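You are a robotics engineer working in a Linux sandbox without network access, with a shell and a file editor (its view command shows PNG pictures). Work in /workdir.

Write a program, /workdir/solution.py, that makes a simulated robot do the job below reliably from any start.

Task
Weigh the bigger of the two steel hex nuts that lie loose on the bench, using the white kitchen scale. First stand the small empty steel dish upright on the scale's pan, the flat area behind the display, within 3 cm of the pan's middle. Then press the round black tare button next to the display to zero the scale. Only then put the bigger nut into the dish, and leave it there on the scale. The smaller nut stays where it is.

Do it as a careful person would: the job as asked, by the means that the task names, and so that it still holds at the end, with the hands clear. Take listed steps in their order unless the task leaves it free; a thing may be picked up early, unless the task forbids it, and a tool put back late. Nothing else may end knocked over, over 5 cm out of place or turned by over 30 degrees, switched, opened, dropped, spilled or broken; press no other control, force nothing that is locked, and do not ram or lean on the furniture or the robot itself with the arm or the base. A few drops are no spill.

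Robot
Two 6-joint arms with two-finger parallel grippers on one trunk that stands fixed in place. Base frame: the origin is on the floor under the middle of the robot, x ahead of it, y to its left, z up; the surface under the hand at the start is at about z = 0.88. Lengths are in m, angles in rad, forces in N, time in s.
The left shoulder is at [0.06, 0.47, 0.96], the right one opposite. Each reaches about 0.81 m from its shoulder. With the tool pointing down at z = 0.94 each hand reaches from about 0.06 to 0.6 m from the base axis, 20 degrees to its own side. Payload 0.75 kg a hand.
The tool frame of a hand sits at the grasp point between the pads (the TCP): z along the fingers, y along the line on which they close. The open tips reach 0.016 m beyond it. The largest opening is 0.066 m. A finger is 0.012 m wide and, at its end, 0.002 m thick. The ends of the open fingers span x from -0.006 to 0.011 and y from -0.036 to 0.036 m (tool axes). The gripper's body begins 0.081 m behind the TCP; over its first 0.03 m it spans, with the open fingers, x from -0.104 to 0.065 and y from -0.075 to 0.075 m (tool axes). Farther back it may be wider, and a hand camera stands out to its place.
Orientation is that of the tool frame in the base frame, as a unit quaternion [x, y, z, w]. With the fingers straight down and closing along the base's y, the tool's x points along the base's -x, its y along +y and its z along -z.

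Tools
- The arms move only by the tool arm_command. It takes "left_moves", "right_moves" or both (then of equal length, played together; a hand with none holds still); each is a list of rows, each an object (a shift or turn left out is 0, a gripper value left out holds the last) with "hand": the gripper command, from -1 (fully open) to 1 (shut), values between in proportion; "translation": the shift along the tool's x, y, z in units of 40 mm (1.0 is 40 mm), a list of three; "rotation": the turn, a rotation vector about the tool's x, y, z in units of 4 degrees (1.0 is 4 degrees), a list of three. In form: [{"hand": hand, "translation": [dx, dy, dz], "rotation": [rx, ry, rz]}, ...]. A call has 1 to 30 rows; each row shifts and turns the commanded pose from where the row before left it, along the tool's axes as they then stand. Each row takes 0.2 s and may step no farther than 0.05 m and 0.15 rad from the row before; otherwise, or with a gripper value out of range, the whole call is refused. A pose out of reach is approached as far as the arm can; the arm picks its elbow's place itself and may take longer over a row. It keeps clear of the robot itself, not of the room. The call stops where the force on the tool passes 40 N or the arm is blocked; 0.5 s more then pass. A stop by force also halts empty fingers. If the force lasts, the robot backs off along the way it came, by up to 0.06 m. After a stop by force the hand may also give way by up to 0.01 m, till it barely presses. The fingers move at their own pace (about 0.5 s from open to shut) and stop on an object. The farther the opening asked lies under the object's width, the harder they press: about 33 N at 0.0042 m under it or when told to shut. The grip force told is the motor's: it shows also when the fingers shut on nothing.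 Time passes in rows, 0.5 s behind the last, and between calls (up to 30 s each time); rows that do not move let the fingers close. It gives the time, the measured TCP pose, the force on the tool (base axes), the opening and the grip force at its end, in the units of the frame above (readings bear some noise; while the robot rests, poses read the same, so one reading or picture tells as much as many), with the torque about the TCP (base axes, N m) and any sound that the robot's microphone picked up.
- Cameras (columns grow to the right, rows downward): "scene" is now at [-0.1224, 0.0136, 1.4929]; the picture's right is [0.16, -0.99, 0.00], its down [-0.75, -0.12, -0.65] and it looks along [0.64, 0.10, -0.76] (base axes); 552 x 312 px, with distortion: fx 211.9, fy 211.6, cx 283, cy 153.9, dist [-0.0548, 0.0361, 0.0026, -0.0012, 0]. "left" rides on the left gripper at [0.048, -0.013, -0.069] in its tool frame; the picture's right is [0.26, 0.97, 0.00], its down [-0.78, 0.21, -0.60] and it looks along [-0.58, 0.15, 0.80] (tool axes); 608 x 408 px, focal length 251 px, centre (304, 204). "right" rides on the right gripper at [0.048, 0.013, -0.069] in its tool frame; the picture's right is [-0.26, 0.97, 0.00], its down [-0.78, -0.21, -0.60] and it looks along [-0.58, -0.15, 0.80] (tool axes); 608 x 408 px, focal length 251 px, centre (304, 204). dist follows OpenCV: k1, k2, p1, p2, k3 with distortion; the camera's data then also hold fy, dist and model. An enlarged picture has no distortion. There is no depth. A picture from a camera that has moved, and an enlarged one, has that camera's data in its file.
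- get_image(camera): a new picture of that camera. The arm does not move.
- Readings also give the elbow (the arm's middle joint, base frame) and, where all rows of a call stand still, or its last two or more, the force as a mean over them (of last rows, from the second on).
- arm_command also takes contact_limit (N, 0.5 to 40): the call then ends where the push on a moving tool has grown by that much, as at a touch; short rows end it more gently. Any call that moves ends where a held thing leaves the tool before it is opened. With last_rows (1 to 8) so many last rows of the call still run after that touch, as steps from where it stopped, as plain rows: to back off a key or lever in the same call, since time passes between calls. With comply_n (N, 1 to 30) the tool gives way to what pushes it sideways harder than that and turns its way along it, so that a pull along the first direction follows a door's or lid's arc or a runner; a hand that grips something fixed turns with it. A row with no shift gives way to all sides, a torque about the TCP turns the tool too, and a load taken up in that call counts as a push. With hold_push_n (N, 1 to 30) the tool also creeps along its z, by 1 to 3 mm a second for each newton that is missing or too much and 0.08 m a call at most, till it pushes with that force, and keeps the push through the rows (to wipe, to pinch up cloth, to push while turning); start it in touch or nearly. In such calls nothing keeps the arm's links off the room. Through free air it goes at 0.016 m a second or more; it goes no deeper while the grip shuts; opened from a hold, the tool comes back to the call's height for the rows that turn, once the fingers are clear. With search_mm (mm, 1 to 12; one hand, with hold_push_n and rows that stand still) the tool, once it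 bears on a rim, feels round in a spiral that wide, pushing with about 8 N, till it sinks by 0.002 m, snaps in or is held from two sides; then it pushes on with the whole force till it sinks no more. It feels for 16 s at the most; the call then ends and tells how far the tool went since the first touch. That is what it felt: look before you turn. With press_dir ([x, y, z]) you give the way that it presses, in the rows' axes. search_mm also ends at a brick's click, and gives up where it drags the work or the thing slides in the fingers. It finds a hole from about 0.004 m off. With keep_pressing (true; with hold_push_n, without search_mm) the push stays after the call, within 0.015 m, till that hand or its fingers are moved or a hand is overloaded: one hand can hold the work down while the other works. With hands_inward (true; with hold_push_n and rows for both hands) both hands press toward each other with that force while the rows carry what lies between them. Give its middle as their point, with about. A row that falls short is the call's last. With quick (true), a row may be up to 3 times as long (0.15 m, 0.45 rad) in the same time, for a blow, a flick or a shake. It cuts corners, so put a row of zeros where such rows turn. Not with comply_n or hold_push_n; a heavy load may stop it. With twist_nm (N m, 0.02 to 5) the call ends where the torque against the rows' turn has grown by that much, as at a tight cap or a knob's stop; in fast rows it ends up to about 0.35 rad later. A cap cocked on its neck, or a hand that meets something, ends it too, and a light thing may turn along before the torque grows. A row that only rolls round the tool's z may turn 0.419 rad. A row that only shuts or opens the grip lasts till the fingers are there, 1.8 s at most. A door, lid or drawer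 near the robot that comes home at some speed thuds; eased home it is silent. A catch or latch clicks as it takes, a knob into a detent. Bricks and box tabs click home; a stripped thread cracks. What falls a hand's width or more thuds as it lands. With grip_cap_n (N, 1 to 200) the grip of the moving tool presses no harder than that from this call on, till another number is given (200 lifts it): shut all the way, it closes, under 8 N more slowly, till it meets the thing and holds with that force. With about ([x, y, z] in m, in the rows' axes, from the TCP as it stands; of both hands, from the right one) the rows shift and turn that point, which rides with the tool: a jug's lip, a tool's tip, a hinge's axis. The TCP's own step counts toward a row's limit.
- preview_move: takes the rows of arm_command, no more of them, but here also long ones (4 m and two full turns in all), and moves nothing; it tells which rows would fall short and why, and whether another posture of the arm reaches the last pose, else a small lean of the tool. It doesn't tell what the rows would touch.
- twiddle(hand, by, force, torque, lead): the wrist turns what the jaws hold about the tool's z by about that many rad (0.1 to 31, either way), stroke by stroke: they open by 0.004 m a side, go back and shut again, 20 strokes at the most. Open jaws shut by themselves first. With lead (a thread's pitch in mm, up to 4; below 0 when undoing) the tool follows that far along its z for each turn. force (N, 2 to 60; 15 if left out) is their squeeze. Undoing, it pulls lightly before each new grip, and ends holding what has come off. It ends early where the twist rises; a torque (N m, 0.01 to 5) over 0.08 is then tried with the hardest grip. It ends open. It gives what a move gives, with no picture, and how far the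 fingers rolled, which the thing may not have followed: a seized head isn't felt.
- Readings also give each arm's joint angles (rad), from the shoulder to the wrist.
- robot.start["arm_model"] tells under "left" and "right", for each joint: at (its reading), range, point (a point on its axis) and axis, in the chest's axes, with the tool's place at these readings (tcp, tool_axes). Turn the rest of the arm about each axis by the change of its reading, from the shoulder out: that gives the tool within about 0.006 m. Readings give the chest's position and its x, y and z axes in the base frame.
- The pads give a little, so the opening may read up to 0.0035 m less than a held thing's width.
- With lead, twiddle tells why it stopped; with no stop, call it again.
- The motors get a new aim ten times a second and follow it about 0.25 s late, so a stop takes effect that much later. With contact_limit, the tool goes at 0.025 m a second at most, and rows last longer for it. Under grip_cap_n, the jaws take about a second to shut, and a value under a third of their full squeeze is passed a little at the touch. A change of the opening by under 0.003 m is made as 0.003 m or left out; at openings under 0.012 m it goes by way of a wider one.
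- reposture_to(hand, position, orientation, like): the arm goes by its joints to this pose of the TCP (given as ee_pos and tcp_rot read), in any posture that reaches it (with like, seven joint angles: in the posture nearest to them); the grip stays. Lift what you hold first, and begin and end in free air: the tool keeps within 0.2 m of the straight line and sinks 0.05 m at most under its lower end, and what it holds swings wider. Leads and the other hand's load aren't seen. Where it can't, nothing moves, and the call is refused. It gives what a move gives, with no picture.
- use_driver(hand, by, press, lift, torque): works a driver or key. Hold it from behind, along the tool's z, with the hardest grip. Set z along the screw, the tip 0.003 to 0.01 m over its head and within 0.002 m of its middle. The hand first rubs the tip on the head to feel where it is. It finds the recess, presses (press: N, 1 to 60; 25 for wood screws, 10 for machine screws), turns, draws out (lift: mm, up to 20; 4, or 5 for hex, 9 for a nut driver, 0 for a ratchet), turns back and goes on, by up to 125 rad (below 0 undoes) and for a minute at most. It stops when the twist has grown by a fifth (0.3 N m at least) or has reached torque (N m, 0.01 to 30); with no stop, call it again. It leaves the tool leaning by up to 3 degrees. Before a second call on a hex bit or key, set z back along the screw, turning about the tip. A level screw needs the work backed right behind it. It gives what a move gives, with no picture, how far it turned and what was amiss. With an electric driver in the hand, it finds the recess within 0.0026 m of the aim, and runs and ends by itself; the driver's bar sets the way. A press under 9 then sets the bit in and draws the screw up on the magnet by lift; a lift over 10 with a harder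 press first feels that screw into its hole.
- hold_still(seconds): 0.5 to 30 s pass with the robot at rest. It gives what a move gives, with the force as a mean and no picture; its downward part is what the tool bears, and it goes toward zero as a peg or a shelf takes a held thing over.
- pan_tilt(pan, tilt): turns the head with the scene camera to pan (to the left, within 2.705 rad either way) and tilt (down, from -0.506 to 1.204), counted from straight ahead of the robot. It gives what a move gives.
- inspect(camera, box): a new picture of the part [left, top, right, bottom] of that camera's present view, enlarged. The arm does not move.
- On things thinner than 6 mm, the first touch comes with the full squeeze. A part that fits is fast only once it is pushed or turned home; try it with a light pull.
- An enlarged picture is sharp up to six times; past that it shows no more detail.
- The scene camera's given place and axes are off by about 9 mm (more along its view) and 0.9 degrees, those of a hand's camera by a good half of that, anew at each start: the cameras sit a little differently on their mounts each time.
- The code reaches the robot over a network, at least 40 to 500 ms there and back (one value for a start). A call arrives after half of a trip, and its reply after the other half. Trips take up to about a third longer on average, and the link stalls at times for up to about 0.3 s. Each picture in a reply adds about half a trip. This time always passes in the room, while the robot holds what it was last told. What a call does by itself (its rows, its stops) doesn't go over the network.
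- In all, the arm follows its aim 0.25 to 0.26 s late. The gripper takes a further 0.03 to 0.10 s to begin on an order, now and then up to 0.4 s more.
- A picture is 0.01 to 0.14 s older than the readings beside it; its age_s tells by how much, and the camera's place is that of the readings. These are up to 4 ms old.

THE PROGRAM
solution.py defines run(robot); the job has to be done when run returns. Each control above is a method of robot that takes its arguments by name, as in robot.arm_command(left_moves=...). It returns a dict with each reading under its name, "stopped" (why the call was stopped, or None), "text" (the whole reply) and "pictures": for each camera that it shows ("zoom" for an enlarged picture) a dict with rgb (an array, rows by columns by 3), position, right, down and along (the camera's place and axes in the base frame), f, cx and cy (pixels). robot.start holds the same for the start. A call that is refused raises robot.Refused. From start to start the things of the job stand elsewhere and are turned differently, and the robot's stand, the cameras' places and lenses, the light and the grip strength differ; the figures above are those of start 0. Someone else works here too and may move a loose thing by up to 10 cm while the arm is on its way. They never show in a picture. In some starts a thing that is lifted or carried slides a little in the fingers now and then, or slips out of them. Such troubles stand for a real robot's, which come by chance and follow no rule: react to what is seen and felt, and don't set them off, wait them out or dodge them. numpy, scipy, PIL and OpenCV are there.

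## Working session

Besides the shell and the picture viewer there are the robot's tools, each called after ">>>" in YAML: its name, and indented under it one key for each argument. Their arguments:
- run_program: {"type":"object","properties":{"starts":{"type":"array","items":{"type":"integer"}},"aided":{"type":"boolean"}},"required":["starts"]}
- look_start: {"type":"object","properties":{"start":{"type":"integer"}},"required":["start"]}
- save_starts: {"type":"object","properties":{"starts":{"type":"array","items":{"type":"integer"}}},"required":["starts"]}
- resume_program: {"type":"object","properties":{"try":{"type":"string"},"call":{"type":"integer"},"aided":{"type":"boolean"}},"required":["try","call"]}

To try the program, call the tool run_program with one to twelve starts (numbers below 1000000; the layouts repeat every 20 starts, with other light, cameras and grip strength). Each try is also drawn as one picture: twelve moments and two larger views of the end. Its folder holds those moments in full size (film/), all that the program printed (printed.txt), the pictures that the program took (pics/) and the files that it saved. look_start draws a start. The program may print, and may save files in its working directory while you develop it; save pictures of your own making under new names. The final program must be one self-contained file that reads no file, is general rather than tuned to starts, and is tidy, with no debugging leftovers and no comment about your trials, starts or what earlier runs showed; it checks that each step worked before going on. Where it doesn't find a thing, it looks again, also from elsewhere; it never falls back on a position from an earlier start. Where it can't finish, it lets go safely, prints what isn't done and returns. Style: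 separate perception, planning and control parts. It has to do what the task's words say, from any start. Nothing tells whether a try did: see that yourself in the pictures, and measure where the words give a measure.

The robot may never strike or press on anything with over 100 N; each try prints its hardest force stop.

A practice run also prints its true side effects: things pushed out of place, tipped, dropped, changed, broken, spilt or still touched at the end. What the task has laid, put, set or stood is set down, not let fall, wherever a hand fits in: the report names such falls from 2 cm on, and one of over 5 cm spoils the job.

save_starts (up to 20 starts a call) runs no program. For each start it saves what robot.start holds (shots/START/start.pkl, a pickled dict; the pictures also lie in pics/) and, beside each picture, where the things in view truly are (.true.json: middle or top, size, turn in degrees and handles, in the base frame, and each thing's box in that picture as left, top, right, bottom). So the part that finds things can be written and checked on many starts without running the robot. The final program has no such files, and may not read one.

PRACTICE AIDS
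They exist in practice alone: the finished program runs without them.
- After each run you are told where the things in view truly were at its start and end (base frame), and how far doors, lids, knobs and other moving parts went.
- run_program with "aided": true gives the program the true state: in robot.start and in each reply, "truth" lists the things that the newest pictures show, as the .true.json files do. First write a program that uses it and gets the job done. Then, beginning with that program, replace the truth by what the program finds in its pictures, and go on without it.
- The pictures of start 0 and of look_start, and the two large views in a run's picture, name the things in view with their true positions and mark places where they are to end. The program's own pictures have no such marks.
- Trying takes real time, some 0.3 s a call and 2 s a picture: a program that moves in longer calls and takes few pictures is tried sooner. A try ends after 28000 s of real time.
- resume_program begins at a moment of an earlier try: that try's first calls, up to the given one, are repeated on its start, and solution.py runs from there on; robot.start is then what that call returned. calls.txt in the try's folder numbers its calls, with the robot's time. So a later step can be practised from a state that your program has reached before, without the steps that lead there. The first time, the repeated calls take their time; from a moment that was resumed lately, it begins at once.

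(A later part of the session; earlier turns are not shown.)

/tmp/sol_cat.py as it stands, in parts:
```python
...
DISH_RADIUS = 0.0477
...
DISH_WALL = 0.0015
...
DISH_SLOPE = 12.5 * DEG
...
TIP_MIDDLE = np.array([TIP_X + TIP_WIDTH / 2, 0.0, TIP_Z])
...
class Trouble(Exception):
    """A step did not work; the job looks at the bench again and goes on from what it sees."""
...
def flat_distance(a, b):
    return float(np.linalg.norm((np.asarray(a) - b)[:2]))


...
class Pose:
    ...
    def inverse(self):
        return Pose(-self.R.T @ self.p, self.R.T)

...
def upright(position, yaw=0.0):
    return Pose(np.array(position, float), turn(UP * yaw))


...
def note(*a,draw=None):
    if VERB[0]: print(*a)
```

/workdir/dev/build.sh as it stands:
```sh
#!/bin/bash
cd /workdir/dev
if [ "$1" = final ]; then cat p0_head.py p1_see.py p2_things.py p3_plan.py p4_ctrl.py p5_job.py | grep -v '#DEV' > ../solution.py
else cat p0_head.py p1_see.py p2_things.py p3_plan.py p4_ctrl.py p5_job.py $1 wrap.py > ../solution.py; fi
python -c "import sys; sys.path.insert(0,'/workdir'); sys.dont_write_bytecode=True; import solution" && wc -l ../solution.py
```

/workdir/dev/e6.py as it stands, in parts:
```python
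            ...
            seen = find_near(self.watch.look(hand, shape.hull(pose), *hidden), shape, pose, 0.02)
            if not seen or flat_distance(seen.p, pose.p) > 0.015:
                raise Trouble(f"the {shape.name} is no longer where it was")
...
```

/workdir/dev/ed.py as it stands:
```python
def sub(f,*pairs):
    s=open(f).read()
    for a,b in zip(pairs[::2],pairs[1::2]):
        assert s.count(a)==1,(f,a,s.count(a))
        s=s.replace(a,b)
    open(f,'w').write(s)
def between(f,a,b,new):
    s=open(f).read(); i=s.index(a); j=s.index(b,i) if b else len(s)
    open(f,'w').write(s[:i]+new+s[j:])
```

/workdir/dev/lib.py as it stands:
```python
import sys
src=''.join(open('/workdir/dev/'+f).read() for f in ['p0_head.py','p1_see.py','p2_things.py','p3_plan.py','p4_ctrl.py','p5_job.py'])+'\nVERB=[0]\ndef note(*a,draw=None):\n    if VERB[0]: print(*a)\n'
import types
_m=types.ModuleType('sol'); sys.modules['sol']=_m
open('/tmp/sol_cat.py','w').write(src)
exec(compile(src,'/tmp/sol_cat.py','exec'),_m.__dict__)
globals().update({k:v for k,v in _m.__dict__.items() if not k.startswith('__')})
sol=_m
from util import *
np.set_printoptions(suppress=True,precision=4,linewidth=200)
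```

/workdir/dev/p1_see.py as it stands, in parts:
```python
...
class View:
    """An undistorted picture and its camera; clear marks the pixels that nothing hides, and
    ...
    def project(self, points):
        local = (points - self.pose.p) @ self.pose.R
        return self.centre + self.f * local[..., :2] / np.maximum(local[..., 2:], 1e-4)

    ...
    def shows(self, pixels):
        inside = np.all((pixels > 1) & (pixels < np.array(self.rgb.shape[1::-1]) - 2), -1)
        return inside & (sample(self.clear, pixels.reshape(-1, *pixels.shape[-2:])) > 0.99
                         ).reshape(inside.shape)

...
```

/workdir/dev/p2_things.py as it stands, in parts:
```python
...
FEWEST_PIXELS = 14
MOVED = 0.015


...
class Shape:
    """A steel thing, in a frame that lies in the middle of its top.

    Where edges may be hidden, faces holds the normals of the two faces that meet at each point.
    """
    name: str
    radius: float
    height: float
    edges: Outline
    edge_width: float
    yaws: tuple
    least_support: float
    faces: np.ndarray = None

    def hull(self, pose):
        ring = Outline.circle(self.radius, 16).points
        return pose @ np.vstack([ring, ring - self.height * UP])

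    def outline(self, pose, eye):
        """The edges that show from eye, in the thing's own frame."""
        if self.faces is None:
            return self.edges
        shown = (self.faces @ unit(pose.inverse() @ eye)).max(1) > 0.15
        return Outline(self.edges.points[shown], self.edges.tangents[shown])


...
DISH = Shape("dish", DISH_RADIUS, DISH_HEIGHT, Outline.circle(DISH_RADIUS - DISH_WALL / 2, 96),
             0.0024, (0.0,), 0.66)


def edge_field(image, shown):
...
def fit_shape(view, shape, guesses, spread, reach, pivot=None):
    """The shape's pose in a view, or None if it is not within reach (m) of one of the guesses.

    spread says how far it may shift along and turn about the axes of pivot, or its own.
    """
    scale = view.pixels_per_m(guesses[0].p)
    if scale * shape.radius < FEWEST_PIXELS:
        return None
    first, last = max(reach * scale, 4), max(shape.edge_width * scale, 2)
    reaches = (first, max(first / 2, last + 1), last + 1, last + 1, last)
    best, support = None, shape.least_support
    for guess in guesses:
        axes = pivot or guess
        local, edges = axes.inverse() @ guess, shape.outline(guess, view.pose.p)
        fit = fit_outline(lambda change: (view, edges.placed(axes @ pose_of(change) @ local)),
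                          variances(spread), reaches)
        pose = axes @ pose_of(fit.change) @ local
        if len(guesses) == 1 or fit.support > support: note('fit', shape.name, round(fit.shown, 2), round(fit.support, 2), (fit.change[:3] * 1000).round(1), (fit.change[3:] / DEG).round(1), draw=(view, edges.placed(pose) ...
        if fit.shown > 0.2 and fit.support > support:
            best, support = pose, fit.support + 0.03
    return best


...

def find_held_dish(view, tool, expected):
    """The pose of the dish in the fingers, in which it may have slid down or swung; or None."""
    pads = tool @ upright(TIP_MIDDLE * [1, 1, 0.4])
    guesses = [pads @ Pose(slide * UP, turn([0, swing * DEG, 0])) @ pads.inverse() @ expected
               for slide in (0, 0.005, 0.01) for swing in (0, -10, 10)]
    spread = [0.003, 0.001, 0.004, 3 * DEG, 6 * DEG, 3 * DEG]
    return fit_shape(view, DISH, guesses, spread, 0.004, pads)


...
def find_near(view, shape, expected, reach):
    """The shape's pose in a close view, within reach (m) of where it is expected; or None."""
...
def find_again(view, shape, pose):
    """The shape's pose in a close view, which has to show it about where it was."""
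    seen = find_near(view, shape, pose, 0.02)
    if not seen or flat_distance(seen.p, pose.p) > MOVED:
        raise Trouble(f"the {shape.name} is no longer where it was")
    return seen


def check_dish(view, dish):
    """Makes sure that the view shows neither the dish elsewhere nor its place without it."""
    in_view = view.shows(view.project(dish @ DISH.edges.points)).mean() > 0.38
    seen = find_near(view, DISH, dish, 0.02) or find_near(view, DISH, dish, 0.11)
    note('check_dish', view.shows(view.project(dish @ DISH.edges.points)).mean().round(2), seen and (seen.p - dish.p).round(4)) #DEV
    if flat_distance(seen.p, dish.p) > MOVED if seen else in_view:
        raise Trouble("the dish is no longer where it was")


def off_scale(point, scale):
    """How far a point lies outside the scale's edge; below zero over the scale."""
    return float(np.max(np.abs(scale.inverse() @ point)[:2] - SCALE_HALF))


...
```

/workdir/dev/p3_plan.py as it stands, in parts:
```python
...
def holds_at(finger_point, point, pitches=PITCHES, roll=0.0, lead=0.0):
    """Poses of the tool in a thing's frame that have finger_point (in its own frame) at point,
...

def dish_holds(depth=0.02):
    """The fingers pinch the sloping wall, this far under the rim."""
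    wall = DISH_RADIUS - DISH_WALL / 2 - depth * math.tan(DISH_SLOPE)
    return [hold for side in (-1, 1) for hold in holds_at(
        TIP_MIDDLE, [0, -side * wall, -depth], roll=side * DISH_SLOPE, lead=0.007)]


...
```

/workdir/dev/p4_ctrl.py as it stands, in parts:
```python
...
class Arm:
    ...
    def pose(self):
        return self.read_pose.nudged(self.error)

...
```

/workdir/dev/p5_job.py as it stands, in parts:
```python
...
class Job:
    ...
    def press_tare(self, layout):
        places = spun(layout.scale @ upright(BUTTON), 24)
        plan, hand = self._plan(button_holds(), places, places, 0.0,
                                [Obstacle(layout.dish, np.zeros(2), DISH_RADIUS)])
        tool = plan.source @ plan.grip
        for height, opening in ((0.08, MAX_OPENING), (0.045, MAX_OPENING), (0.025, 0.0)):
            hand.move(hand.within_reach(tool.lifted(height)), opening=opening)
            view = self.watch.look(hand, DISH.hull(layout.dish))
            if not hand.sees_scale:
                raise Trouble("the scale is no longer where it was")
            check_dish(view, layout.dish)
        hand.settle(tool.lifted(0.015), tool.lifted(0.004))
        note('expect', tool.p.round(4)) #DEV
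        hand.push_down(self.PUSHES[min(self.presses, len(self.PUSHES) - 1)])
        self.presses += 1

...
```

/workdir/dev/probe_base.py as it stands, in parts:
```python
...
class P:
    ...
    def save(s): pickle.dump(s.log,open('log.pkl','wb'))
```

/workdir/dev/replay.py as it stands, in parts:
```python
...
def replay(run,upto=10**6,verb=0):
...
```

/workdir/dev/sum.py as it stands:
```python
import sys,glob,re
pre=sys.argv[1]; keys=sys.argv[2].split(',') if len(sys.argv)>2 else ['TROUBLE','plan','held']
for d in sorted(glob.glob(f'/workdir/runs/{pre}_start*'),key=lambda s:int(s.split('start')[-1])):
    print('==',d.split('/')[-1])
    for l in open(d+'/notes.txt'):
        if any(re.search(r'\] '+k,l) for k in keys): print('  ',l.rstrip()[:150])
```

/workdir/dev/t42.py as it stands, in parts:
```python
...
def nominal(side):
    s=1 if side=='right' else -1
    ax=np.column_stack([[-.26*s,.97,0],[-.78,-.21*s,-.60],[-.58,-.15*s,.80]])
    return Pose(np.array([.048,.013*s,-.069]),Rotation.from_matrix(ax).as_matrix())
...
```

```bash
cd /workdir/dev && cat replay.py | head -60; grep -n "^\[5[15] \|^\[53 \|^\[17 " ../runs/029_start202/notes.txt | cut -c1-170
```

```text
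from lib import *
class End(BaseException): pass
class Fake:
    class Refused(Exception): pass
    def __init__(s,L,upto): s.L=L; s.n=0; s.start=L[0][1]; s.upto=upto
    def __getattr__(s,name):
        def g(**k):
            s.n+=1
            if s.n>s.upto or s.n>=len(s.L) or s.L[s.n][1]['call']!=name:
                if s.n<=s.upto and s.n<len(s.L): print('diverged at',s.n,name,s.L[s.n][1]['call'])
                raise End
            return {a:b for a,b in s.L[s.n][1].items() if a not in('args','call','draw')}
        return g
def replay(run,upto=10**6,verb=0):
    L=load('../runs/'+run); r=Fake(L,upto); views={}
    look=Hand.look
    def spy(self,*a,**k):
        v=look(self,*a,**k); views[r.n]=(v,self.pose,self.mount,self.read_pose); return v
    Hand.look=spy
    zoom=Head.zoom
    def spy2(self,*a,**k):
        v=zoom(self,*a,**k); views[r.n]=(v,); return v
    Head.zoom=spy2
    old=sol.note
    sol.note=(lambda *a,draw=None: print(f'[{r.n}]',*a)) if verb else (lambda *a,draw=None: None)
    job=Job(r)
    try: job.run()
    except End: pass
    finally: Hand.look=look; Head.zoom=zoom; sol.note=old
    return job,views
def drawn(view,*outlines,k=1):
    im=np.clip(view.rgb,0,255).astype(np.uint8)
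    im=cv2.resize(im,None,fx=k,fy=k,interpolation=cv2.INTER_CUBIC)
    for o,col in zip(outlines,[(255,0,0),(0,0,255),(0,200,0)]*3):
        for p in (view.project(o.points)+.5)*k-.5:
            if abs(p).max()<4000: cv2.circle(im,tuple(np.rint(p*16).astype(int)),14,col,-1,cv2.LINE_AA,4)
    return im
22:[17 56s] locate 33 [0.9 0.9 1.2 0.3 0.3 0.2] [ 0.4 -0.  -0.5 -0.1  0.   0.6]
23:[17 56s] on_scale 0.31 0.78 [-0.9 -0.1  0.3] [-0.05 -0.01 -0.04]
24:[17 56s] fix [-0.1 -0.1 -0.5 -0.1  0.1  0.2]
25:[17 56s] fit dish 0.55 1.0 [-1.3  1.8  0.8] [-0.1  0.1  0.1]
26:[17 56s] check_dish 0.22 [-0.062  -0.0223  0.0008]
27:[17 56s] TROUBLE the dish is no longer where it was
81:[51 104s] locate 40 [1.2 1.  1.  0.2 0.3 0.1] [-0.1 -0.7 -0.5 -0.3 -1.4  0.2]
82:[51 104s] on_scale 0.83 0.97 [-2.8  3.4  1.1] [-0.19 -0.19 -0.34]
83:[51 104s] fix [-0.7 -2.2 -2.  -0.7 -2.5  0. ]
84:[51 104s] fit dish 0.64 0.84 [ 1.  -0.1  1.1] [0. 0. 0.]
85:[51 104s] check_dish 0.62 [-0.0015 -0.001   0.0011]
87:[53 106s] locate 18 [0.9 0.8 1.  0.2 0.3 0.1] [ 0.   0.  -0.4 -0.1 -0.7  0.6]
88:[53 106s] on_scale 0.78 0.86 [-1.1  0.7  0.6] [ 0.07  0.19 -0.17]
89:[53 106s] fix [-1.1  0.8  0.   0.  -0.2  0.1]
90:[53 106s] fit dish 0.44 0.88 [-0.5 -2.  -0.3] [ 0.1 -0.1  0. ]
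91:[53 106s] check_dish 0.44 [-0.0014  0.0003 -0.0003]
93:[55 107s] on_scale 0.48 0.98 [0.4 0.4 0.5] [-0.14  0.18 -0.19]
94:[55 107s] fix [ 0.4  0.2  0.3 -0.1  0.2 -0.2]
95:[55 107s] fit dish 0.26 0.48 [-0.2  3.   1.7] [-0.  -0.  -0.1]
96:[55 107s] fit dish 0.52 0.82 [ 0.7 -1.7  0.5] [ 0. -0. -0.]
97:[55 107s] check_dish 0.17 [ 0.0911 -0.0703  0.0005]
98:[55 107s] TROUBLE the dish is no longer where it was
```

```bash
cd /workdir/dev && python - <<'E'
from ed import *
between('p2_things.py','def check_dish','def off_scale','''def check_dish(view, dish, spot):
    """Makes sure that the dish is at its place or, if that is out of view, not over spot."""
    note('check_dish', view.shows(view.project(dish @ DISH.edges.points)).mean().round(2)) #DEV
    if view.shows(view.project(dish @ DISH.edges.points)).mean() > 0.38:
        find_again(view, DISH, dish)
        return
    seen = find_near(view, DISH, upright(np.r_[spot[:2], dish.p[2]]), DISH_RADIUS)
    if seen and flat_distance(seen.p, spot) < 2 * DISH_RADIUS:
        raise Trouble("the dish is in the hand's way")


''')
sub('p2_things.py',"flat_distance(seen.p, pose.p) > MOVED","flat_distance(seen.p, pose.p) > 0.015","MOVED = 0.015\n","")
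sub('p5_job.py',"check_dish(view, layout.dish)","check_dish(view, layout.dish, plan.source.p)")
E
./build.sh x_resume.py
```

```text
1589 ../solution.py
```

>>> resume_program:
  try: "028_start202"
  call: 29

```text
start 202: the program ran to its end; ended at 153 s after 86 calls; force stops 0; side effects: none; picture: runs/030_start202/film.png
truly, at the start (base frame, m): grit dish middle [0.311, -0.253, 0.898], turned -113.0 degrees; kitchen scale pan top [0.358, 0.06, 0.898], turned -90.0 degrees; kitchen scale tare button middle [0.254, 0.005, 0.899], slid to -0.0 (shut 0.0, open 0.002); m-sixteen hex nut middle [0.251, 0.201, 0.886], turned -7.0 degrees; kitchen scale middle [0.34, 0.06, 0.889], turned -90.0 degrees; plywood feeder base middle [0.52, -0.21, 0.886], turned -87.0 degrees; right wire nail middle [0.51, 0.155, 0.926], slid to 0.0 (shut 0.0, open 0.016); m-ten hex nut middle [0.36, 0.31, 0.884], turned -90.0 degrees; left wire nail middle [0.51, 0.225, 0.926], slid to 0.0 (shut 0.0, open 0.016); nailed rail middle [0.51, 0.19, 0.897], turned -90.0 degrees; beech makers plaque middle [0.51, -0.37, 0.887], turned -93.0 degrees; mesh vent frame middle [0.545, -0.01, 0.889], turned -92.0 degrees; right wood screw middle [0.51, 0.32, 0.925], slid to -0.0 (shut 0.0, open 0.018); beech peg middle [0.59, 0.19, 0.926], slid to 0.0 (shut 0.0, open 0.014); pegged joint middle [0.59, 0.19, 0.9], turned -90.0 degrees; glue gun switch middle [0.654, -0.26, 0.921], turned to -0.0 degrees (shut 0.0, open 60.0)
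truly, at the end (base frame, m): grit dish middle [0.358, 0.06, 0.916], turned -101.0 degrees; kitchen scale pan top [0.358, 0.06, 0.898], turned -90.0 degrees; kitchen scale tare button middle [0.254, 0.005, 0.899], slid to -0.0 (shut 0.0, open 0.002); m-sixteen hex nut middle [0.357, 0.061, 0.908], turned 0.0 degrees; m-ten hex nut middle [0.36, 0.31, 0.884], turned -90.0 degrees; screwed cleat middle [0.51, 0.36, 0.897], turned -90.0 degrees; beech makers plaque middle [0.51, -0.37, 0.887], turned -93.0 degrees; nailed rail middle [0.51, 0.19, 0.897], turned -90.0 degrees; plywood feeder base middle [0.52, -0.21, 0.886], turned -87.0 degrees; old batten middle [0.585, 0.36, 0.897], turned -90.0 degrees; rough ramp board middle [0.33, -0.62, 0.889], turned 0.0 degrees; kitchen scale middle [0.34, 0.06, 0.889], turned -90.0 degrees; pegged joint middle [0.59, 0.19, 0.9], turned -90.0 degrees; rough spare door middle [0.535, 0.56, 0.886], turned -88.0 degrees; oak sample middle [0.56, -0.54, 0.892], turned 0.0 degrees; glue gun switch middle [0.654, -0.26, 0.921], turned to -0.0 degrees (shut 0.0, open 60.0)
truly, parts that move: kitchen scale tare button slides from 0 (shut) to 2 (open) mm: -0 at the start, -0 to 2 on the way, -0 at the end; right wire nail slides from 0 (shut) to 16 (open) mm: 0 at the start, 0 to 0 on the way, 0 at the end; left wire nail slides from 0 (shut) to 16 (open) mm: 0 at the start, 0 to 0 on the way, 0 at the end; right wood screw slides from 0 (shut) to 18 (open) mm: -0 at the start, -0 to -0 on the way, -0 at the end; beech peg slides from 0 (shut) to 14 (open) mm: 0 at the start, 0 to 0 on the way, 0 at the end; glue gun switch turns from 0 (shut) to 60 (open) degrees: -0 at the start, -0 to -0 on the way, -0 at the end; left wood screw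 slides from 0 (shut) to 18 (open) mm: -0 at the start, -0 to -0 on the way, -0 at the end; old screw slides from 0 (shut) to 18 (open) mm: 18 at the start, 18 to 18 on the way, 18 at the end
Looking again: the dish is in the hand's way.
Done: the bigger nut lies in the dish on the tared scale.
```

```bash
cd /workdir/dev && cat > x_abort.py <<'E'

_cnt={'d':0,'n':0}
_dg=Job._dish_grip
def _dg2(self,hand,grip):
    g=_dg(self,hand,grip); _cnt['d']+=1
    if _cnt['d'] in (2,5): raise Trouble('test abort dish')
    return g
Job._dish_grip=_dg2
_lp=Job._look_past_nut
def _lp2(self,*a):
    v=_lp(self,*a); _cnt['n']+=1
    if _cnt['n']==2: raise Trouble('test abort nut')
    return v
Job._look_past_nut=_lp2
E
./build.sh x_abort.py
```

```text
1595 ../solution.py
```

>>> run_program:
  starts: [201,208,205]

```text
start 201: the program ran to its end; ended at 235 s after 184 calls; force stops 0; side effects: none; picture: runs/031_start201/film.png
truly, at the start (base frame, m): grit dish middle [0.342, -0.248, 0.898], turned -60.0 degrees; kitchen scale pan top [0.358, 0.06, 0.898], turned -90.0 degrees; kitchen scale tare button middle [0.254, 0.005, 0.899], slid to -0.0 (shut 0.0, open 0.002); m-sixteen hex nut middle [0.348, 0.209, 0.886], turned 33.0 degrees; kitchen scale middle [0.34, 0.06, 0.889], turned -90.0 degrees; right wire nail middle [0.51, 0.155, 0.926], slid to 0.0 (shut 0.0, open 0.016); left wire nail middle [0.51, 0.225, 0.926], slid to 0.0 (shut 0.0, open 0.016); nailed rail middle [0.51, 0.19, 0.897], turned -90.0 degrees; m-ten hex nut middle [0.36, 0.31, 0.884], turned -90.0 degrees; mesh vent frame middle [0.545, -0.01, 0.889], turned -92.0 degrees; plywood feeder base middle [0.52, -0.21, 0.886], turned -87.0 degrees; beech peg middle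 [0.59, 0.19, 0.926], slid to 0.0 (shut 0.0, open 0.014); pegged joint middle [0.59, 0.19, 0.9], turned -90.0 degrees; beech makers plaque middle [0.51, -0.37, 0.887], turned -93.0 degrees; screwed cleat middle [0.51, 0.36, 0.897], turned -90.0 degrees; staple gun lever middle [0.698, 0.007, 0.996], turned to -0.0 degrees (shut 0.0, open 20.0)
truly, at the end (base frame, m): grit dish middle [0.358, 0.062, 0.916], turned -106.0 degrees; kitchen scale pan top [0.358, 0.06, 0.898], turned -90.0 degrees; kitchen scale tare button middle [0.254, 0.005, 0.899], slid to -0.0 (shut 0.0, open 0.002); m-sixteen hex nut middle [0.36, 0.058, 0.908], turned 46.0 degrees; m-ten hex nut middle [0.36, 0.31, 0.884], turned -90.0 degrees; screwed cleat middle [0.51, 0.36, 0.897], turned -90.0 degrees; beech makers plaque middle [0.51, -0.37, 0.887], turned -93.0 degrees; nailed rail middle [0.51, 0.19, 0.897], turned -90.0 degrees; plywood feeder base middle [0.52, -0.21, 0.886], turned -87.0 degrees; old batten middle [0.585, 0.36, 0.897], turned -90.0 degrees; rough ramp board middle [0.33, -0.62, 0.889], turned 0.0 degrees; kitchen scale middle [0.34, 0.06, 0.889], turned -90.0 degrees; pegged joint middle [0.59, 0.19, 0.9], turned -90.0 degrees; oak sample middle [0.56, -0.54, 0.892], turned 0.0 degrees; rough spare door middle [0.535, 0.56, 0.886], turned -88.0 degrees; glue gun switch middle [0.654, -0.26, 0.921], turned to -0.0 degrees (shut 0.0, open 60.0)
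truly, parts that move: kitchen scale tare button slides from 0 (shut) to 2 (open) mm: -0 at the start, -0 to 2 on the way, -0 at the end; right wire nail slides from 0 (shut) to 16 (open) mm: 0 at the start, 0 to 0 on the way, 0 at the end; left wire nail slides from 0 (shut) to 16 (open) mm: 0 at the start, 0 to 0 on the way, 0 at the end; beech peg slides from 0 (shut) to 14 (open) mm: 0 at the start, 0 to 0 on the way, 0 at the end; staple gun lever turns from 0 (shut) to 20 (open) degrees: -0 at the start, -0 to -0 on the way, -0 at the end; right wood screw slides from 0 (shut) to 18 (open) mm: -0 at the start, -0 to -0 on the way, -0 at the end; left wood screw slides from 0 (shut) to 18 (open) mm: -0 at the start, -0 to -0 on the way, -0 at the end; glue gun switch turns from 0 (shut) to 60 (open) degrees: -0 at the start, -0 to -0 on the way, -0 at the end
Looking again: the dish is no longer where it was.
Looking again: test abort dish.
Looking again: test abort dish.
Looking again: test abort nut.
Looking again: the left arm was stopped (stopped in row 5 (left hand): the held thing left the tool; the commanded pose is now the measured one).
Looking again: the left arm was stopped (stopped in row 7 (left hand): the held thing left the tool; the commanded pose is now the measured one).
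Done: the bigger nut lies in the dish on the tared scale.

start 208: the program ran to its end; ended at 270 s after 199 calls; force stops 0; side effects: none; picture: runs/031_start208/film.png
truly, at the start (base frame, m): grit dish middle [0.393, -0.181, 0.898], turned -104.0 degrees; kitchen scale pan top [0.358, 0.01, 0.898], turned -90.0 degrees; kitchen scale tare button middle [0.254, -0.045, 0.899], slid to -0.0 (shut 0.0, open 0.002); m-sixteen hex nut middle [0.234, 0.192, 0.886], turned -135.0 degrees; kitchen scale middle [0.34, 0.01, 0.889], turned -90.0 degrees; right wire nail middle [0.51, 0.105, 0.926], slid to 0.0 (shut 0.0, open 0.016); m-ten hex nut middle [0.36, 0.26, 0.884], turned -90.0 degrees; left wire nail middle [0.51, 0.175, 0.926], slid to 0.0 (shut 0.0, open 0.016); nailed rail middle [0.51, 0.14, 0.897], turned -90.0 degrees; plywood feeder base middle [0.52, -0.26, 0.886], turned -87.0 degrees; mesh vent frame middle [0.545, -0.06, 0.889], turned -92.0 degrees; beech peg middle [0.59, 0.14, 0.926], slid to 0.0 (shut 0.0, open 0.014); pegged joint middle [0.59, 0.14, 0.9], turned -90.0 degrees; screwed cleat middle [0.51, 0.31, 0.897], turned -90.0 degrees; beech makers plaque middle [0.51, -0.42, 0.887], turned -93.0 degrees; glue gun switch middle [0.654, -0.31, 0.921], turned to -0.0 degrees (shut 0.0, open 60.0)
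truly, at the end (base frame, m): grit dish middle [0.366, 0.013, 0.916], turned -105.0 degrees; kitchen scale pan top [0.358, 0.01, 0.898], turned -90.0 degrees; kitchen scale tare button middle [0.254, -0.045, 0.899], slid to -0.0 (shut 0.0, open 0.002); m-sixteen hex nut middle [0.371, 0.007, 0.908], turned -163.0 degrees; m-ten hex nut middle [0.36, 0.26, 0.884], turned -90.0 degrees; screwed cleat middle [0.51, 0.31, 0.897], turned -90.0 degrees; beech makers plaque middle [0.51, -0.42, 0.887], turned -93.0 degrees; plywood feeder base middle [0.52, -0.26, 0.886], turned -87.0 degrees; old batten middle [0.585, 0.31, 0.897], turned -90.0 degrees; rough spare door middle [0.535, 0.51, 0.886], turned -88.0 degrees; nailed rail middle [0.51, 0.14, 0.897], turned -90.0 degrees; right wire nail middle [0.51, 0.105, 0.926], slid to 0.0 (shut 0.0, open 0.016); glue gun switch middle [0.654, -0.31, 0.921], turned to -0.0 degrees (shut 0.0, open 60.0); pegged joint middle [0.59, 0.14, 0.9], turned -90.0 degrees; glue gun middle [0.702, -0.295, 0.897], turned 90.0 degrees; oak sample middle [0.56, -0.59, 0.892], turned 0.0 degrees
truly, parts that move: kitchen scale tare button slides from 0 (shut) to 2 (open) mm: -0 at the start, -0 to 2 on the way, -0 at the end; right wire nail slides from 0 (shut) to 16 (open) mm: 0 at the start, 0 to 0 on the way, 0 at the end; left wire nail slides from 0 (shut) to 16 (open) mm: 0 at the start, 0 to 0 on the way, 0 at the end; beech peg slides from 0 (shut) to 14 (open) mm: 0 at the start, 0 to 0 on the way, 0 at the end; glue gun switch turns from 0 (shut) to 60 (open) degrees: -0 at the start, -0 to -0 on the way, -0 at the end; left wood screw slides from 0 (shut) to 18 (open) mm: -0 at the start, -0 to -0 on the way, -0 at the end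; right wood screw slides from 0 (shut) to 18 (open) mm: -0 at the start, -0 to -0 on the way, -0 at the end; old screw slides from 0 (shut) to 18 (open) mm: 18 at the start, 18 to 18 on the way, 18 at the end
Looking again: the dish hangs askew in the fingers.
Looking again: test abort dish.
Looking again: the dish hangs askew in the fingers.
Looking again: test abort dish.
Looking again: the dish hangs askew in the fingers.
Looking again: test abort nut.
Done: the bigger nut lies in the dish on the tared scale.

start 205: the program ran to its end; ended at 195 s after 141 calls; force stops 0; side effects: none; picture: runs/031_start205/film.png
truly, at the start (base frame, m): grit dish middle [0.469, -0.171, 0.898], turned -82.0 degrees; kitchen scale pan top [0.458, 0.01, 0.898], turned -90.0 degrees; kitchen scale tare button middle [0.354, -0.045, 0.899], slid to -0.0 (shut 0.0, open 0.002); m-sixteen hex nut middle [0.347, 0.179, 0.886], turned 176.0 degrees; kitchen scale middle [0.44, 0.01, 0.889], turned -90.0 degrees; m-ten hex nut middle [0.46, 0.26, 0.884], turned -90.0 degrees; left wire nail middle [0.61, 0.175, 0.926], slid to 0.0 (shut 0.0, open 0.016); nailed rail middle [0.61, 0.14, 0.897], turned -90.0 degrees; right wood screw middle [0.61, 0.27, 0.925], slid to -0.0 (shut 0.0, open 0.018); plywood feeder base middle [0.62, -0.26, 0.886], turned -87.0 degrees; mesh vent frame middle [0.645, -0.06, 0.889], turned -92.0 degrees
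truly, at the end (base frame, m): grit dish middle [0.459, 0.017, 0.916], turned -45.0 degrees; kitchen scale pan top [0.458, 0.01, 0.898], turned -90.0 degrees; kitchen scale tare button middle [0.354, -0.045, 0.899], slid to -0.0 (shut 0.0, open 0.002); m-sixteen hex nut middle [0.466, 0.01, 0.908], turned 134.0 degrees; m-ten hex nut middle [0.46, 0.26, 0.884], turned -90.0 degrees; screwed cleat middle [0.61, 0.31, 0.897], turned -90.0 degrees; beech makers plaque middle [0.61, -0.42, 0.887], turned -93.0 degrees; plywood feeder base middle [0.62, -0.26, 0.886], turned -87.0 degrees; nailed rail middle [0.61, 0.14, 0.897], turned -90.0 degrees; right wire nail middle [0.61, 0.105, 0.926], slid to 0.0 (shut 0.0, open 0.016); kitchen scale middle [0.44, 0.01, 0.889], turned -90.0 degrees; rough ramp board middle [0.43, -0.67, 0.889], turned 0.0 degrees; old batten middle [0.685, 0.31, 0.897], turned -90.0 degrees; rough spare door middle [0.635, 0.51, 0.886], turned -88.0 degrees
truly, parts that move: kitchen scale tare button slides from 0 (shut) to 2 (open) mm: -0 at the start, -0 to 2 on the way, -0 at the end; left wire nail slides from 0 (shut) to 16 (open) mm: 0 at the start, 0 to 0 on the way, 0 at the end; right wood screw slides from 0 (shut) to 18 (open) mm: -0 at the start, -0 to -0 on the way, -0 at the end; left wood screw slides from 0 (shut) to 18 (open) mm: -0 at the start, -0 to -0 on the way, -0 at the end; glue gun switch turns from 0 (shut) to 60 (open) degrees: -0 at the start, -0 to -0 on the way, -0 at the end; glue gun trigger slides from 0 (shut) to 14 (open) mm: -0 at the start, -0 to -0 on the way, -0 at the end; staple gun lever turns from 0 (shut) to 20 (open) degrees: -0 at the start, -0 to -0 on the way, -0 at the end; right wire nail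 slides from 0 (shut) to 16 (open) mm: 0 at the start, 0 to 0 on the way, 0 at the end
Looking again: test abort dish.
Looking again: test abort dish.
Looking again: test abort nut.
Done: the bigger nut lies in the dish on the tared scale.
```

```bash
cd /workdir/dev && python sum.py 031 TROUBLE,held,push,grip,released | sed -n 1,200p | cut -c1-140 | grep -A70 start208 | head -64; grep -n "fit dish" ../runs/031_start208/notes.txt | sed -n 1,40p | cut -c1-120
```

```text
== 031_start208
   [20 21s] grip 0.0 0.0019 32.8
   [22 22s] held None
   [22 22s] TROUBLE the dish hangs askew in the fingers
   [24 26s] push 2.5 [ 1.1  0.3 -6.6  0.2  0.1 -0.1] [ 0.3965 -0.2337  0.9109] F [6.0, 2.1, 11.2] None
   [25 28s] grip 0.019899999999999998 0.0199 0.0
   [25 28s] released [ 0.3964 -0.2337  0.9091]
   [40 47s] grip 0.0 0.0019 32.6
   [42 48s] held [ 0.2  1.8 -0.1 -0.9  0.1  0.7]
   [42 48s] TROUBLE test abort dish
   [44 53s] push 2.5 [ 0.3  0.5 -3.2  0.1 -0.2  0.1] [ 0.3365 -0.1685  0.9101] F [1.5, 1.4, 8.5] None
   [45 55s] grip 0.019899999999999998 0.0199 0.0
   [45 55s] released [ 0.3374 -0.1681  0.9105]
   [59 74s] grip 0.0 0.0019 33.1
   [61 75s] held None
   [61 75s] TROUBLE the dish hangs askew in the fingers
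   [63 79s] push 2.5 [ 0.8 -0.1 -2.8  0.4  0.2 -0.1] [ 0.4202 -0.2082  0.9127] F [-4.3, -3.6, 4.6] None
   [64 81s] grip 0.019899999999999998 0.0199 0.0
   [64 81s] released [ 0.4201 -0.2084  0.9125]
   [78 98s] grip 0.0 0.0034 33.5
   [80 100s] held [ 1.9  2.8 -0.4 -1.1  0.5  1.5]
   [82 102s] held [-0.3  0.3  0.4  0.1  0.   0.1]
   [82 102s] TROUBLE test abort dish
   [84 108s] push 2.5 [ 0.8 -0.5 -4.4  0.1 -0.1 -0.1] [ 0.3519 -0.1495  0.9115] F [2.7, 3.6, 9.3] None
   [85 110s] grip 0.0214 0.0215 0.2
   [85 110s] released [ 0.3521 -0.1496  0.9116]
   [101 129s] grip 0.0 0.0019 32.9
   [103 130s] held None
   [103 130s] TROUBLE the dish hangs askew in the fingers
   [105 135s] push 2.5 [ 0.3  0.3 -5.8  0.1 -0.1 -0.1] [ 0.388  -0.2304  0.9077] F [4.2, 1.1, 8.8] None
   [106 136s] grip 0.019899999999999998 0.0199 0.0
   [106 136s] released [ 0.3874 -0.2294  0.907 ]
   [122 158s] grip 0.0 0.0019 33.1
   [124 159s] held [-0.1  0.6  0.4  2.8 -0.2  1.2]
   [126 161s] held [ 0.5 -0.5 -1.1 -3.  -1.  -1.7]
   [128 165s] held [-0.5 -1.   1.1  0.8  1.4 -0.3]
   [131 169s] push 2.5 [ 0.8  1.  -0.8  0.3 -0.5  0.2] [0.2996 0.0084 0.9287] F [0.4, -1.4, 4.3] None
   [132 171s] grip 0.019899999999999998 0.0199 0.1
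   [132 171s] released [0.2991 0.0086 0.9286]
   [148 193s] push 5 [ 0.  -0.2 -4.9  0.3  0.   0. ] [ 0.2401 -0.0464  0.9157] F [-0.1, -1.8, 8.6] None
   [162 212s] grip 0.0 0.0288 32.9
   [166 218s] TROUBLE test abort nut
   [169 229s] push 2.5 [ 0.3 -0.4 -3.4 -0.1 -0.2 -0.2] [0.2283 0.1805 0.9014] F [1.7, -2.4, 9.6] None
   [170 231s] grip 0.0368 0.0367 0.1
   [170 231s] released [0.2282 0.1804 0.9014]
   [184 249s] grip 0.0 0.0288 33.2
   [190 260s] push 2.5 [ 1.4 -1.5 -1.3 -0.5 -0.3 -0. ] [ 0.3594 -0.0023  0.9244] F [1.0, -2.1, 5.3] None
   [191 262s] grip 0.0368 0.0367 0.0
   [191 262s] released [ 0.3597 -0.0024  0.9246]
11:[11 6s] fit dish 1.0 0.85 [ 0.5 -0.5  0.3] [-0.1 -0.1  0.1]
21:[14 13s] fit dish 0.61 1.0 [-0.4 -0.3 -0.8] [-0.   0.1  0.1]
26:[16 15s] fit dish 0.49 1.0 [-0.6  0.5 -0.9] [0. 0. 0.]
34:[22 22s] fit dish 0.19 1.0 [-1.2 -0.7  2.3] [ 0.7 -0.9  1.1]
35:[22 22s] fit dish 0.14 0.69 [-2.2 -0.3 -0.6] [-1.   1.1  1.8]
36:[22 22s] fit dish 0.17 0.94 [-0.6 -0.7  1.4] [ 0.  -6.7  0.3]
37:[22 22s] fit dish 0.18 1.0 [-1.5 -0.6  0. ] [-0.7 -1.4  1.4]
38:[22 22s] fit dish 0.2 1.0 [-1.6 -0.3  0. ] [-0.6  8.   1.8]
39:[22 22s] fit dish 0.2 1.0 [-1.1 -0.7 -0.2] [ -0.7 -10.5   0.7]
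40:[22 22s] fit dish 0.18 1.0 [-1.6 -0.2 -1.9] [-2.1 -1.8  1.5]
41:[22 22s] fit dish 0.19 1.0 [-0.6  0.2 -1.6] [-2.2  5.7  0.8]
52:[32 33s] fit dish 1.0 0.88 [ 1.5 -0.   0.4] [-0.1 -0.   4.1]
62:[35 40s] fit dish 0.67 0.97 [ 0.1 -1.5 -1.3] [-0.   0.1 -3.7]
67:[37 42s] fit dish 0.75 0.92 [-0.3 -1.6  0.2] [-0.1  0.1 -0. ]
75:[42 48s] fit dish 0.46 1.0 [-0.9  0.6  0.3] [ 0.2  0.7 -0.9]
86:[52 61s] fit dish 1.0 0.84 [ 1.1 -0.2  0.1] [0.1 0.  0.1]
95:[55 68s] fit dish 0.65 1.0 [-0.8 -1.1  1.1] [-0.1  0.1  0. ]
99:[57 70s] fit dish 0.51 0.98 [-0.3  0.4 -0.4] [-0.2 -0.  -0.1]
105:[61 75s] fit dish 0.17 1.0 [-2.1 -0.6  1.7] [0.2 2.  2. ]
106:[61 75s] fit dish 0.18 0.71 [1.5 0.  1.2] [ 0.4  7.8 -0.7]
107:[61 75s] fit dish 0.17 1.0 [-1.8 -0.7  1.3] [-0.1 -5.5  1.4]
108:[61 75s] fit dish 0.18 1.0 [-2.5 -0.3 -0.5] [-1.1  1.6  2.4]
109:[61 75s] fit dish 0.18 0.76 [ 1.3  0.5 -0.3] [-1.2  6.5 -0.6]
110:[61 75s] fit dish 0.17 1.0 [-2.  -0.5 -0.7] [-1.2 -7.   1.8]
111:[61 75s] fit dish 0.18 1.0 [-2.8 -0.1 -2.3] [-2.6  1.5  2.7]
112:[61 75s] fit dish 0.2 0.79 [ 0.7  0.2 -1.9] [-2.9  5.7 -0.3]
123:[71 86s] fit dish 1.0 0.83 [0.4 0.  0.1] [-0.1  0.  -4.5]
132:[74 93s] fit dish 0.74 0.93 [ 0.5 -1.9 -0.9] [-0.   0.  -1.4]
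136:[76 95s] fit dish 0.8 0.96 [-0.8  0.3  0.9] [-0.3  0.3 -0.1]
142:[80 100s] fit dish 0.49 1.0 [-1.8  0.9  0.9] [ 0.3  0.7 -1.8]
146:[82 102s] fit dish 0.5 0.92 [ 0.   0.3 -0.6] [-0.1 -0.1 -0.1]
157:[92 115s] fit dish 1.0 0.84 [ 2.3 -0.3  0.3] [-0.1  0.1  0. ]
167:[95 121s] fit dish 0.6 0.93 [-0.1  0.9  0.3] [-0.   0.1  0. ]
172:[97 123s] fit dish 0.51 0.98 [-1.2  0.5 -0.8] [0.1 0.  0. ]
180:[103 130s] fit dish 0.14 0.92 [-1.6 -0.3 -0.4] [-1.  -0.2  1.3]
181:[103 130s] fit dish 0.15 1.0 [-2.1 -0.1  0.3] [-0.3  3.1  1.8]
182:[103 130s] fit dish 0.11 0.91 [-0.6 -0.3 -1.2] [-2.1 -2.9  0.6]
183:[103 130s] fit dish 0.15 0.93 [-2.  -0.4 -2.2] [-2.5 -1.4  1.6]
184:[103 130s] fit dish 0.15 0.93 [-2.6 -0.1 -1.5] [-2.1  2.2  2.1]
195:[113 141s] fit dish 1.0 0.9 [ 2.3 -0.1  0.2] [-0.1  0.  -0.3]
```

```bash
cd /workdir/dev && cat > t45.py <<'E'
from replay import *
from PIL import Image
import sys
exec(open('x_abort.py').read())
job,views=replay('031_start208',upto=130)
print(sorted(views))
ims=[]
for n in (22,42,61,103):
    v=views[n][0]
    im=np.clip(v.rgb,0,255).astype(np.uint8).copy()
    im[v.clear<0.5]=im[v.clear<0.5]*0.6+np.array([0,60,0])
    ims.append(im)
Image.fromarray(np.vstack([np.hstack(ims[:2]),np.hstack(ims[2:])])).save('a.png')
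E
python t45.py; grep -h "fit dish" -A1 ../runs/0{19,20,21,22,26,31}_start*/notes.txt | grep -B1 "held" | grep "fit dish" | awk '{print $5}' | sort | uniq -c | tr '\n' ';'
```

```text
Looking again: the dish hangs askew in the fingers.
Looking again: test abort dish.
Looking again: the dish hangs askew in the fingers.
Looking again: test abort dish.
Looking again: the dish hangs askew in the fingers.
[5, 6, 7, 8, 9, 10, 11, 12, 14, 16, 22, 28, 29, 30, 31, 32, 33, 35, 37, 42, 48, 49, 50, 51, 52, 53, 55, 57, 61, 67, 68, 69, 70, 71, 72, 74, 76, 80, 82, 88, 89, 90, 91, 92, 93, 95, 97, 103, 109, 110, 111, 112, 113, 114, 116, 118, 124, 126, 128, 129]
      1 0.15;      1 0.19;      1 0.2;      1 0.31;      2 0.32;      2 0.33;      5 0.35;      2 0.36;      1 0.4;      3 0.41;      1 0.43;      2 0.44;      5 0.45;      1 0.46;      1 0.47;      4 0.48;      1 0.49;      2 0.5;      2 0.51;      1 0.52;      2 0.53;      1 0.54;      4 0.55;      1 0.56;      2 0.57;      4 0.58;      1 0.59;      2 0.6;      1 0.61;      4 0.65;      1 0.66;      1 0.67;
```

View /workdir/dev/a.png

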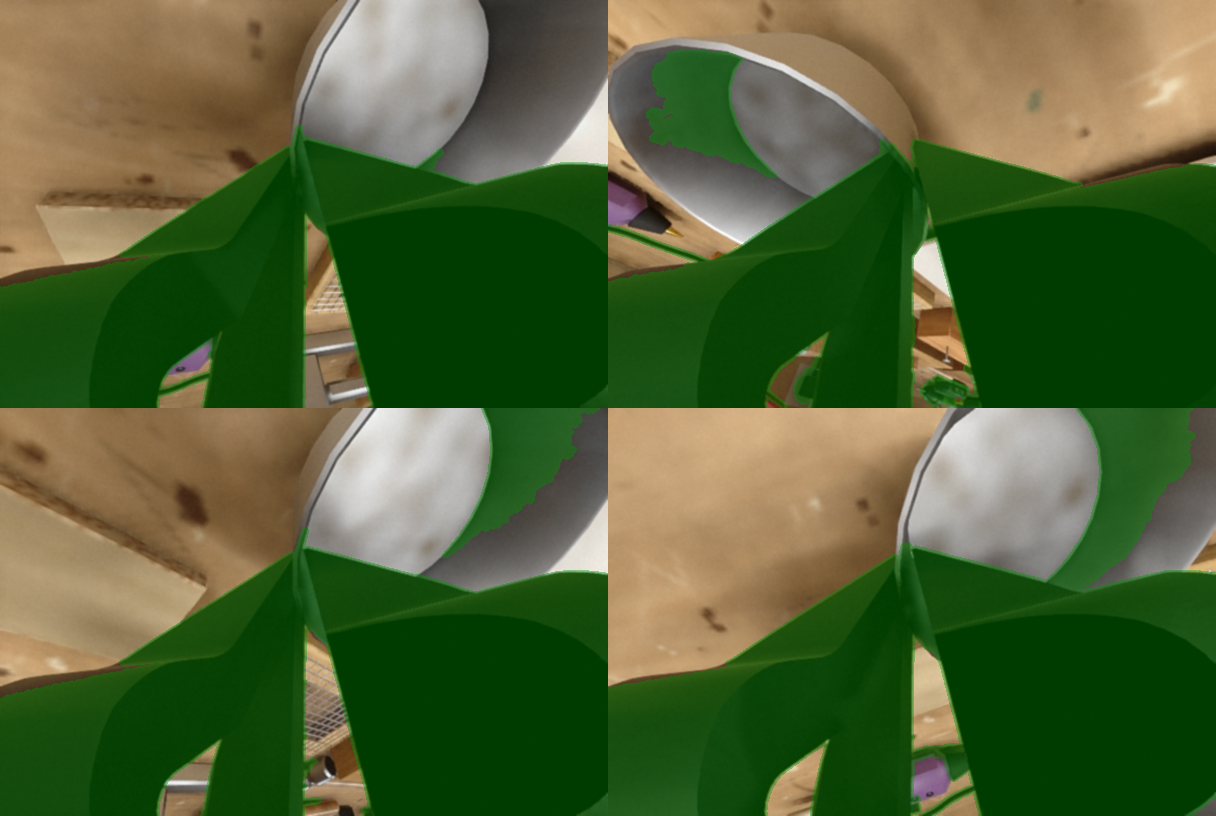

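```bash
cd /workdir/dev && grep -h "held None" ../runs/0{1[5-9],2[0-9]}_start*/notes.txt 2>/dev/null | wc -l; grep -h "\] held" ../runs/0{1[5-9],2[0-9]}_start*/notes.txt 2>/dev/null| wc -l
python - <<'E'
from ed import *
sub('p2_things.py',"    faces: np.ndarray = None\n","    least_shown: float = 0.2\n    faces: np.ndarray = None\n",
"if fit.shown > 0.2 and fit.support > support:","if fit.shown > shape.least_shown and fit.support > support:",
"             0.0024, (0.0,), 0.66)\n","             0.0024, (0.0,), 0.66)\nHELD_DISH = replace(DISH, least_shown=0.08)\n",
"fit_shape(view, DISH, guesses, spread, 0.004, pads)","fit_shape(view, HELD_DISH, guesses, spread, 0.004, pads)")
sub('p3_plan.py','''def dish_holds(depth=0.02):
    """The fingers pinch the sloping wall, this far under the rim."""
    wall = DISH_RADIUS - DISH_WALL / 2 - depth * math.tan(DISH_SLOPE)
    return [hold for side in (-1, 1) for hold in holds_at(
        TIP_MIDDLE, [0, -side * wall, -depth], roll=side * DISH_SLOPE, lead=0.007)]
''','''def dish_holds(depth=0.02):
    """The fingers pinch the sloping wall, this far under the rim."""
    wall = DISH_RADIUS - DISH_WALL / 2 - depth * math.tan(DISH_SLOPE)
    return [hold for side in (-1, 1) for hold in holds_at(
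        TIP_MIDDLE, [0, -side * wall, -depth], roll=side * DISH_SLOPE, lead=0.007)]
''')
E
cat > t46.py <<'E'
from lib import *
from t42 import nominal
# share of rim in the picture for each hold and hand
for side in ('left','right'):
    v=View(np.zeros((408,608,3),np.float32),nominal(side),251,np.array([304,204.]),np.ones((408,608),np.float32))
    print(side,[(round(float((g.inverse().p)[1]),3),round(float(v.shows(v.project(g.inverse()@DISH.edges.points)).mean()),2)) for g,c in dish_holds()])
E
python t46.py; ls t*.py | tr '\n' ' '; grep -h "\] plan" ../runs/0{19,20,21,22,26}_start*/notes.txt | awk '{print $4,$5,$9,$10,$11,$12,$13,$14}' | grep "0.2[12]" | head -40
```

```text
0
88
left [(-0.046, 0.77), (-0.046, 0.77), (-0.046, 0.75), (-0.046, 0.74), (-0.046, 0.75), (0.046, 1.0), (0.046, 1.0), (0.046, 1.0), (0.046, 0.95), (0.046, 0.9)]
right [(-0.046, 1.0), (-0.046, 1.0), (-0.046, 1.0), (-0.046, 0.96), (-0.046, 0.9), (0.046, 0.77), (0.046, 0.77), (0.046, 0.74), (0.046, 0.74), (0.046, 0.75)]
t1.py t10.py t11.py t2.py t20.py t21.py t22.py t23.py t3.py t30.py t31.py t4.py t40.py t41.py t42.py t43.py t44.py t45.py t46.py t5.py t6.py t7.py t8.py t9.py t_det0.py t_fing.py t_geo.py left 0.22 z [ 0. 0. -1.] 
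left 0.19 z [ 0. -0.22 -0.98] 
left 0.22 z [ 0.14 0. -0.99] 
left 0.88 z [ 0.28 -0.21 -0.94] 
left 0.22 z [ 0.14 0. -0.99] 
left 0.22 z [ 0.14 0. -0.99] 
right 1.12 z [ 0.28 0.21 -0.94] 
right 1.12 z [ 0.28 0.21 -0.94] 
right 1.59 z [ 0.28 0.21 -0.94] 
left 0.19 z [ 0. -0.22 -0.98] 
right 1.4 z [ 0.28 0.21 -0.94] 
right 1.38 z [ 0.28 0.21 -0.94] 
right 1.21 z [ 0.28 0.21 -0.94] 
right 1.01 z [ 0.28 0.21 -0.94] 
right 1.07 z [ 0.28 0.21 -0.94] 
right 1.55 z [ 0.28 0.21 -0.94] 
```

```bash
cd /workdir/dev && python - <<'E'
from ed import *
sub('p2_things.py','''def find_held_dish(view, tool, expected):
    """The pose of the dish in the fingers, in which it may have slid down or swung; or None."""
''','''def rim_in_view(view, dish):
    """The share of the rim of a dish in this pose that the view would show."""
    return view.shows(view.project(dish @ DISH.edges.points)).mean()


def find_held_dish(view, tool, expected):
    """The pose of the dish in the fingers, in which it may have slid down or swung; or None."""
    if rim_in_view(view, expected) < 1.5 * HELD_DISH.least_shown:
        return expected
''',
"    if view.shows(view.project(dish @ DISH.edges.points)).mean() > 0.38:\n","    if rim_in_view(view, dish) > 0.38:\n",
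"note('check_dish', view.shows(view.project(dish @ DISH.edges.points)).mean().round(2))","note('check_dish', rim_in_view(view, dish).round(2))")
E
./build.sh
```

```text
1590 ../solution.py
```

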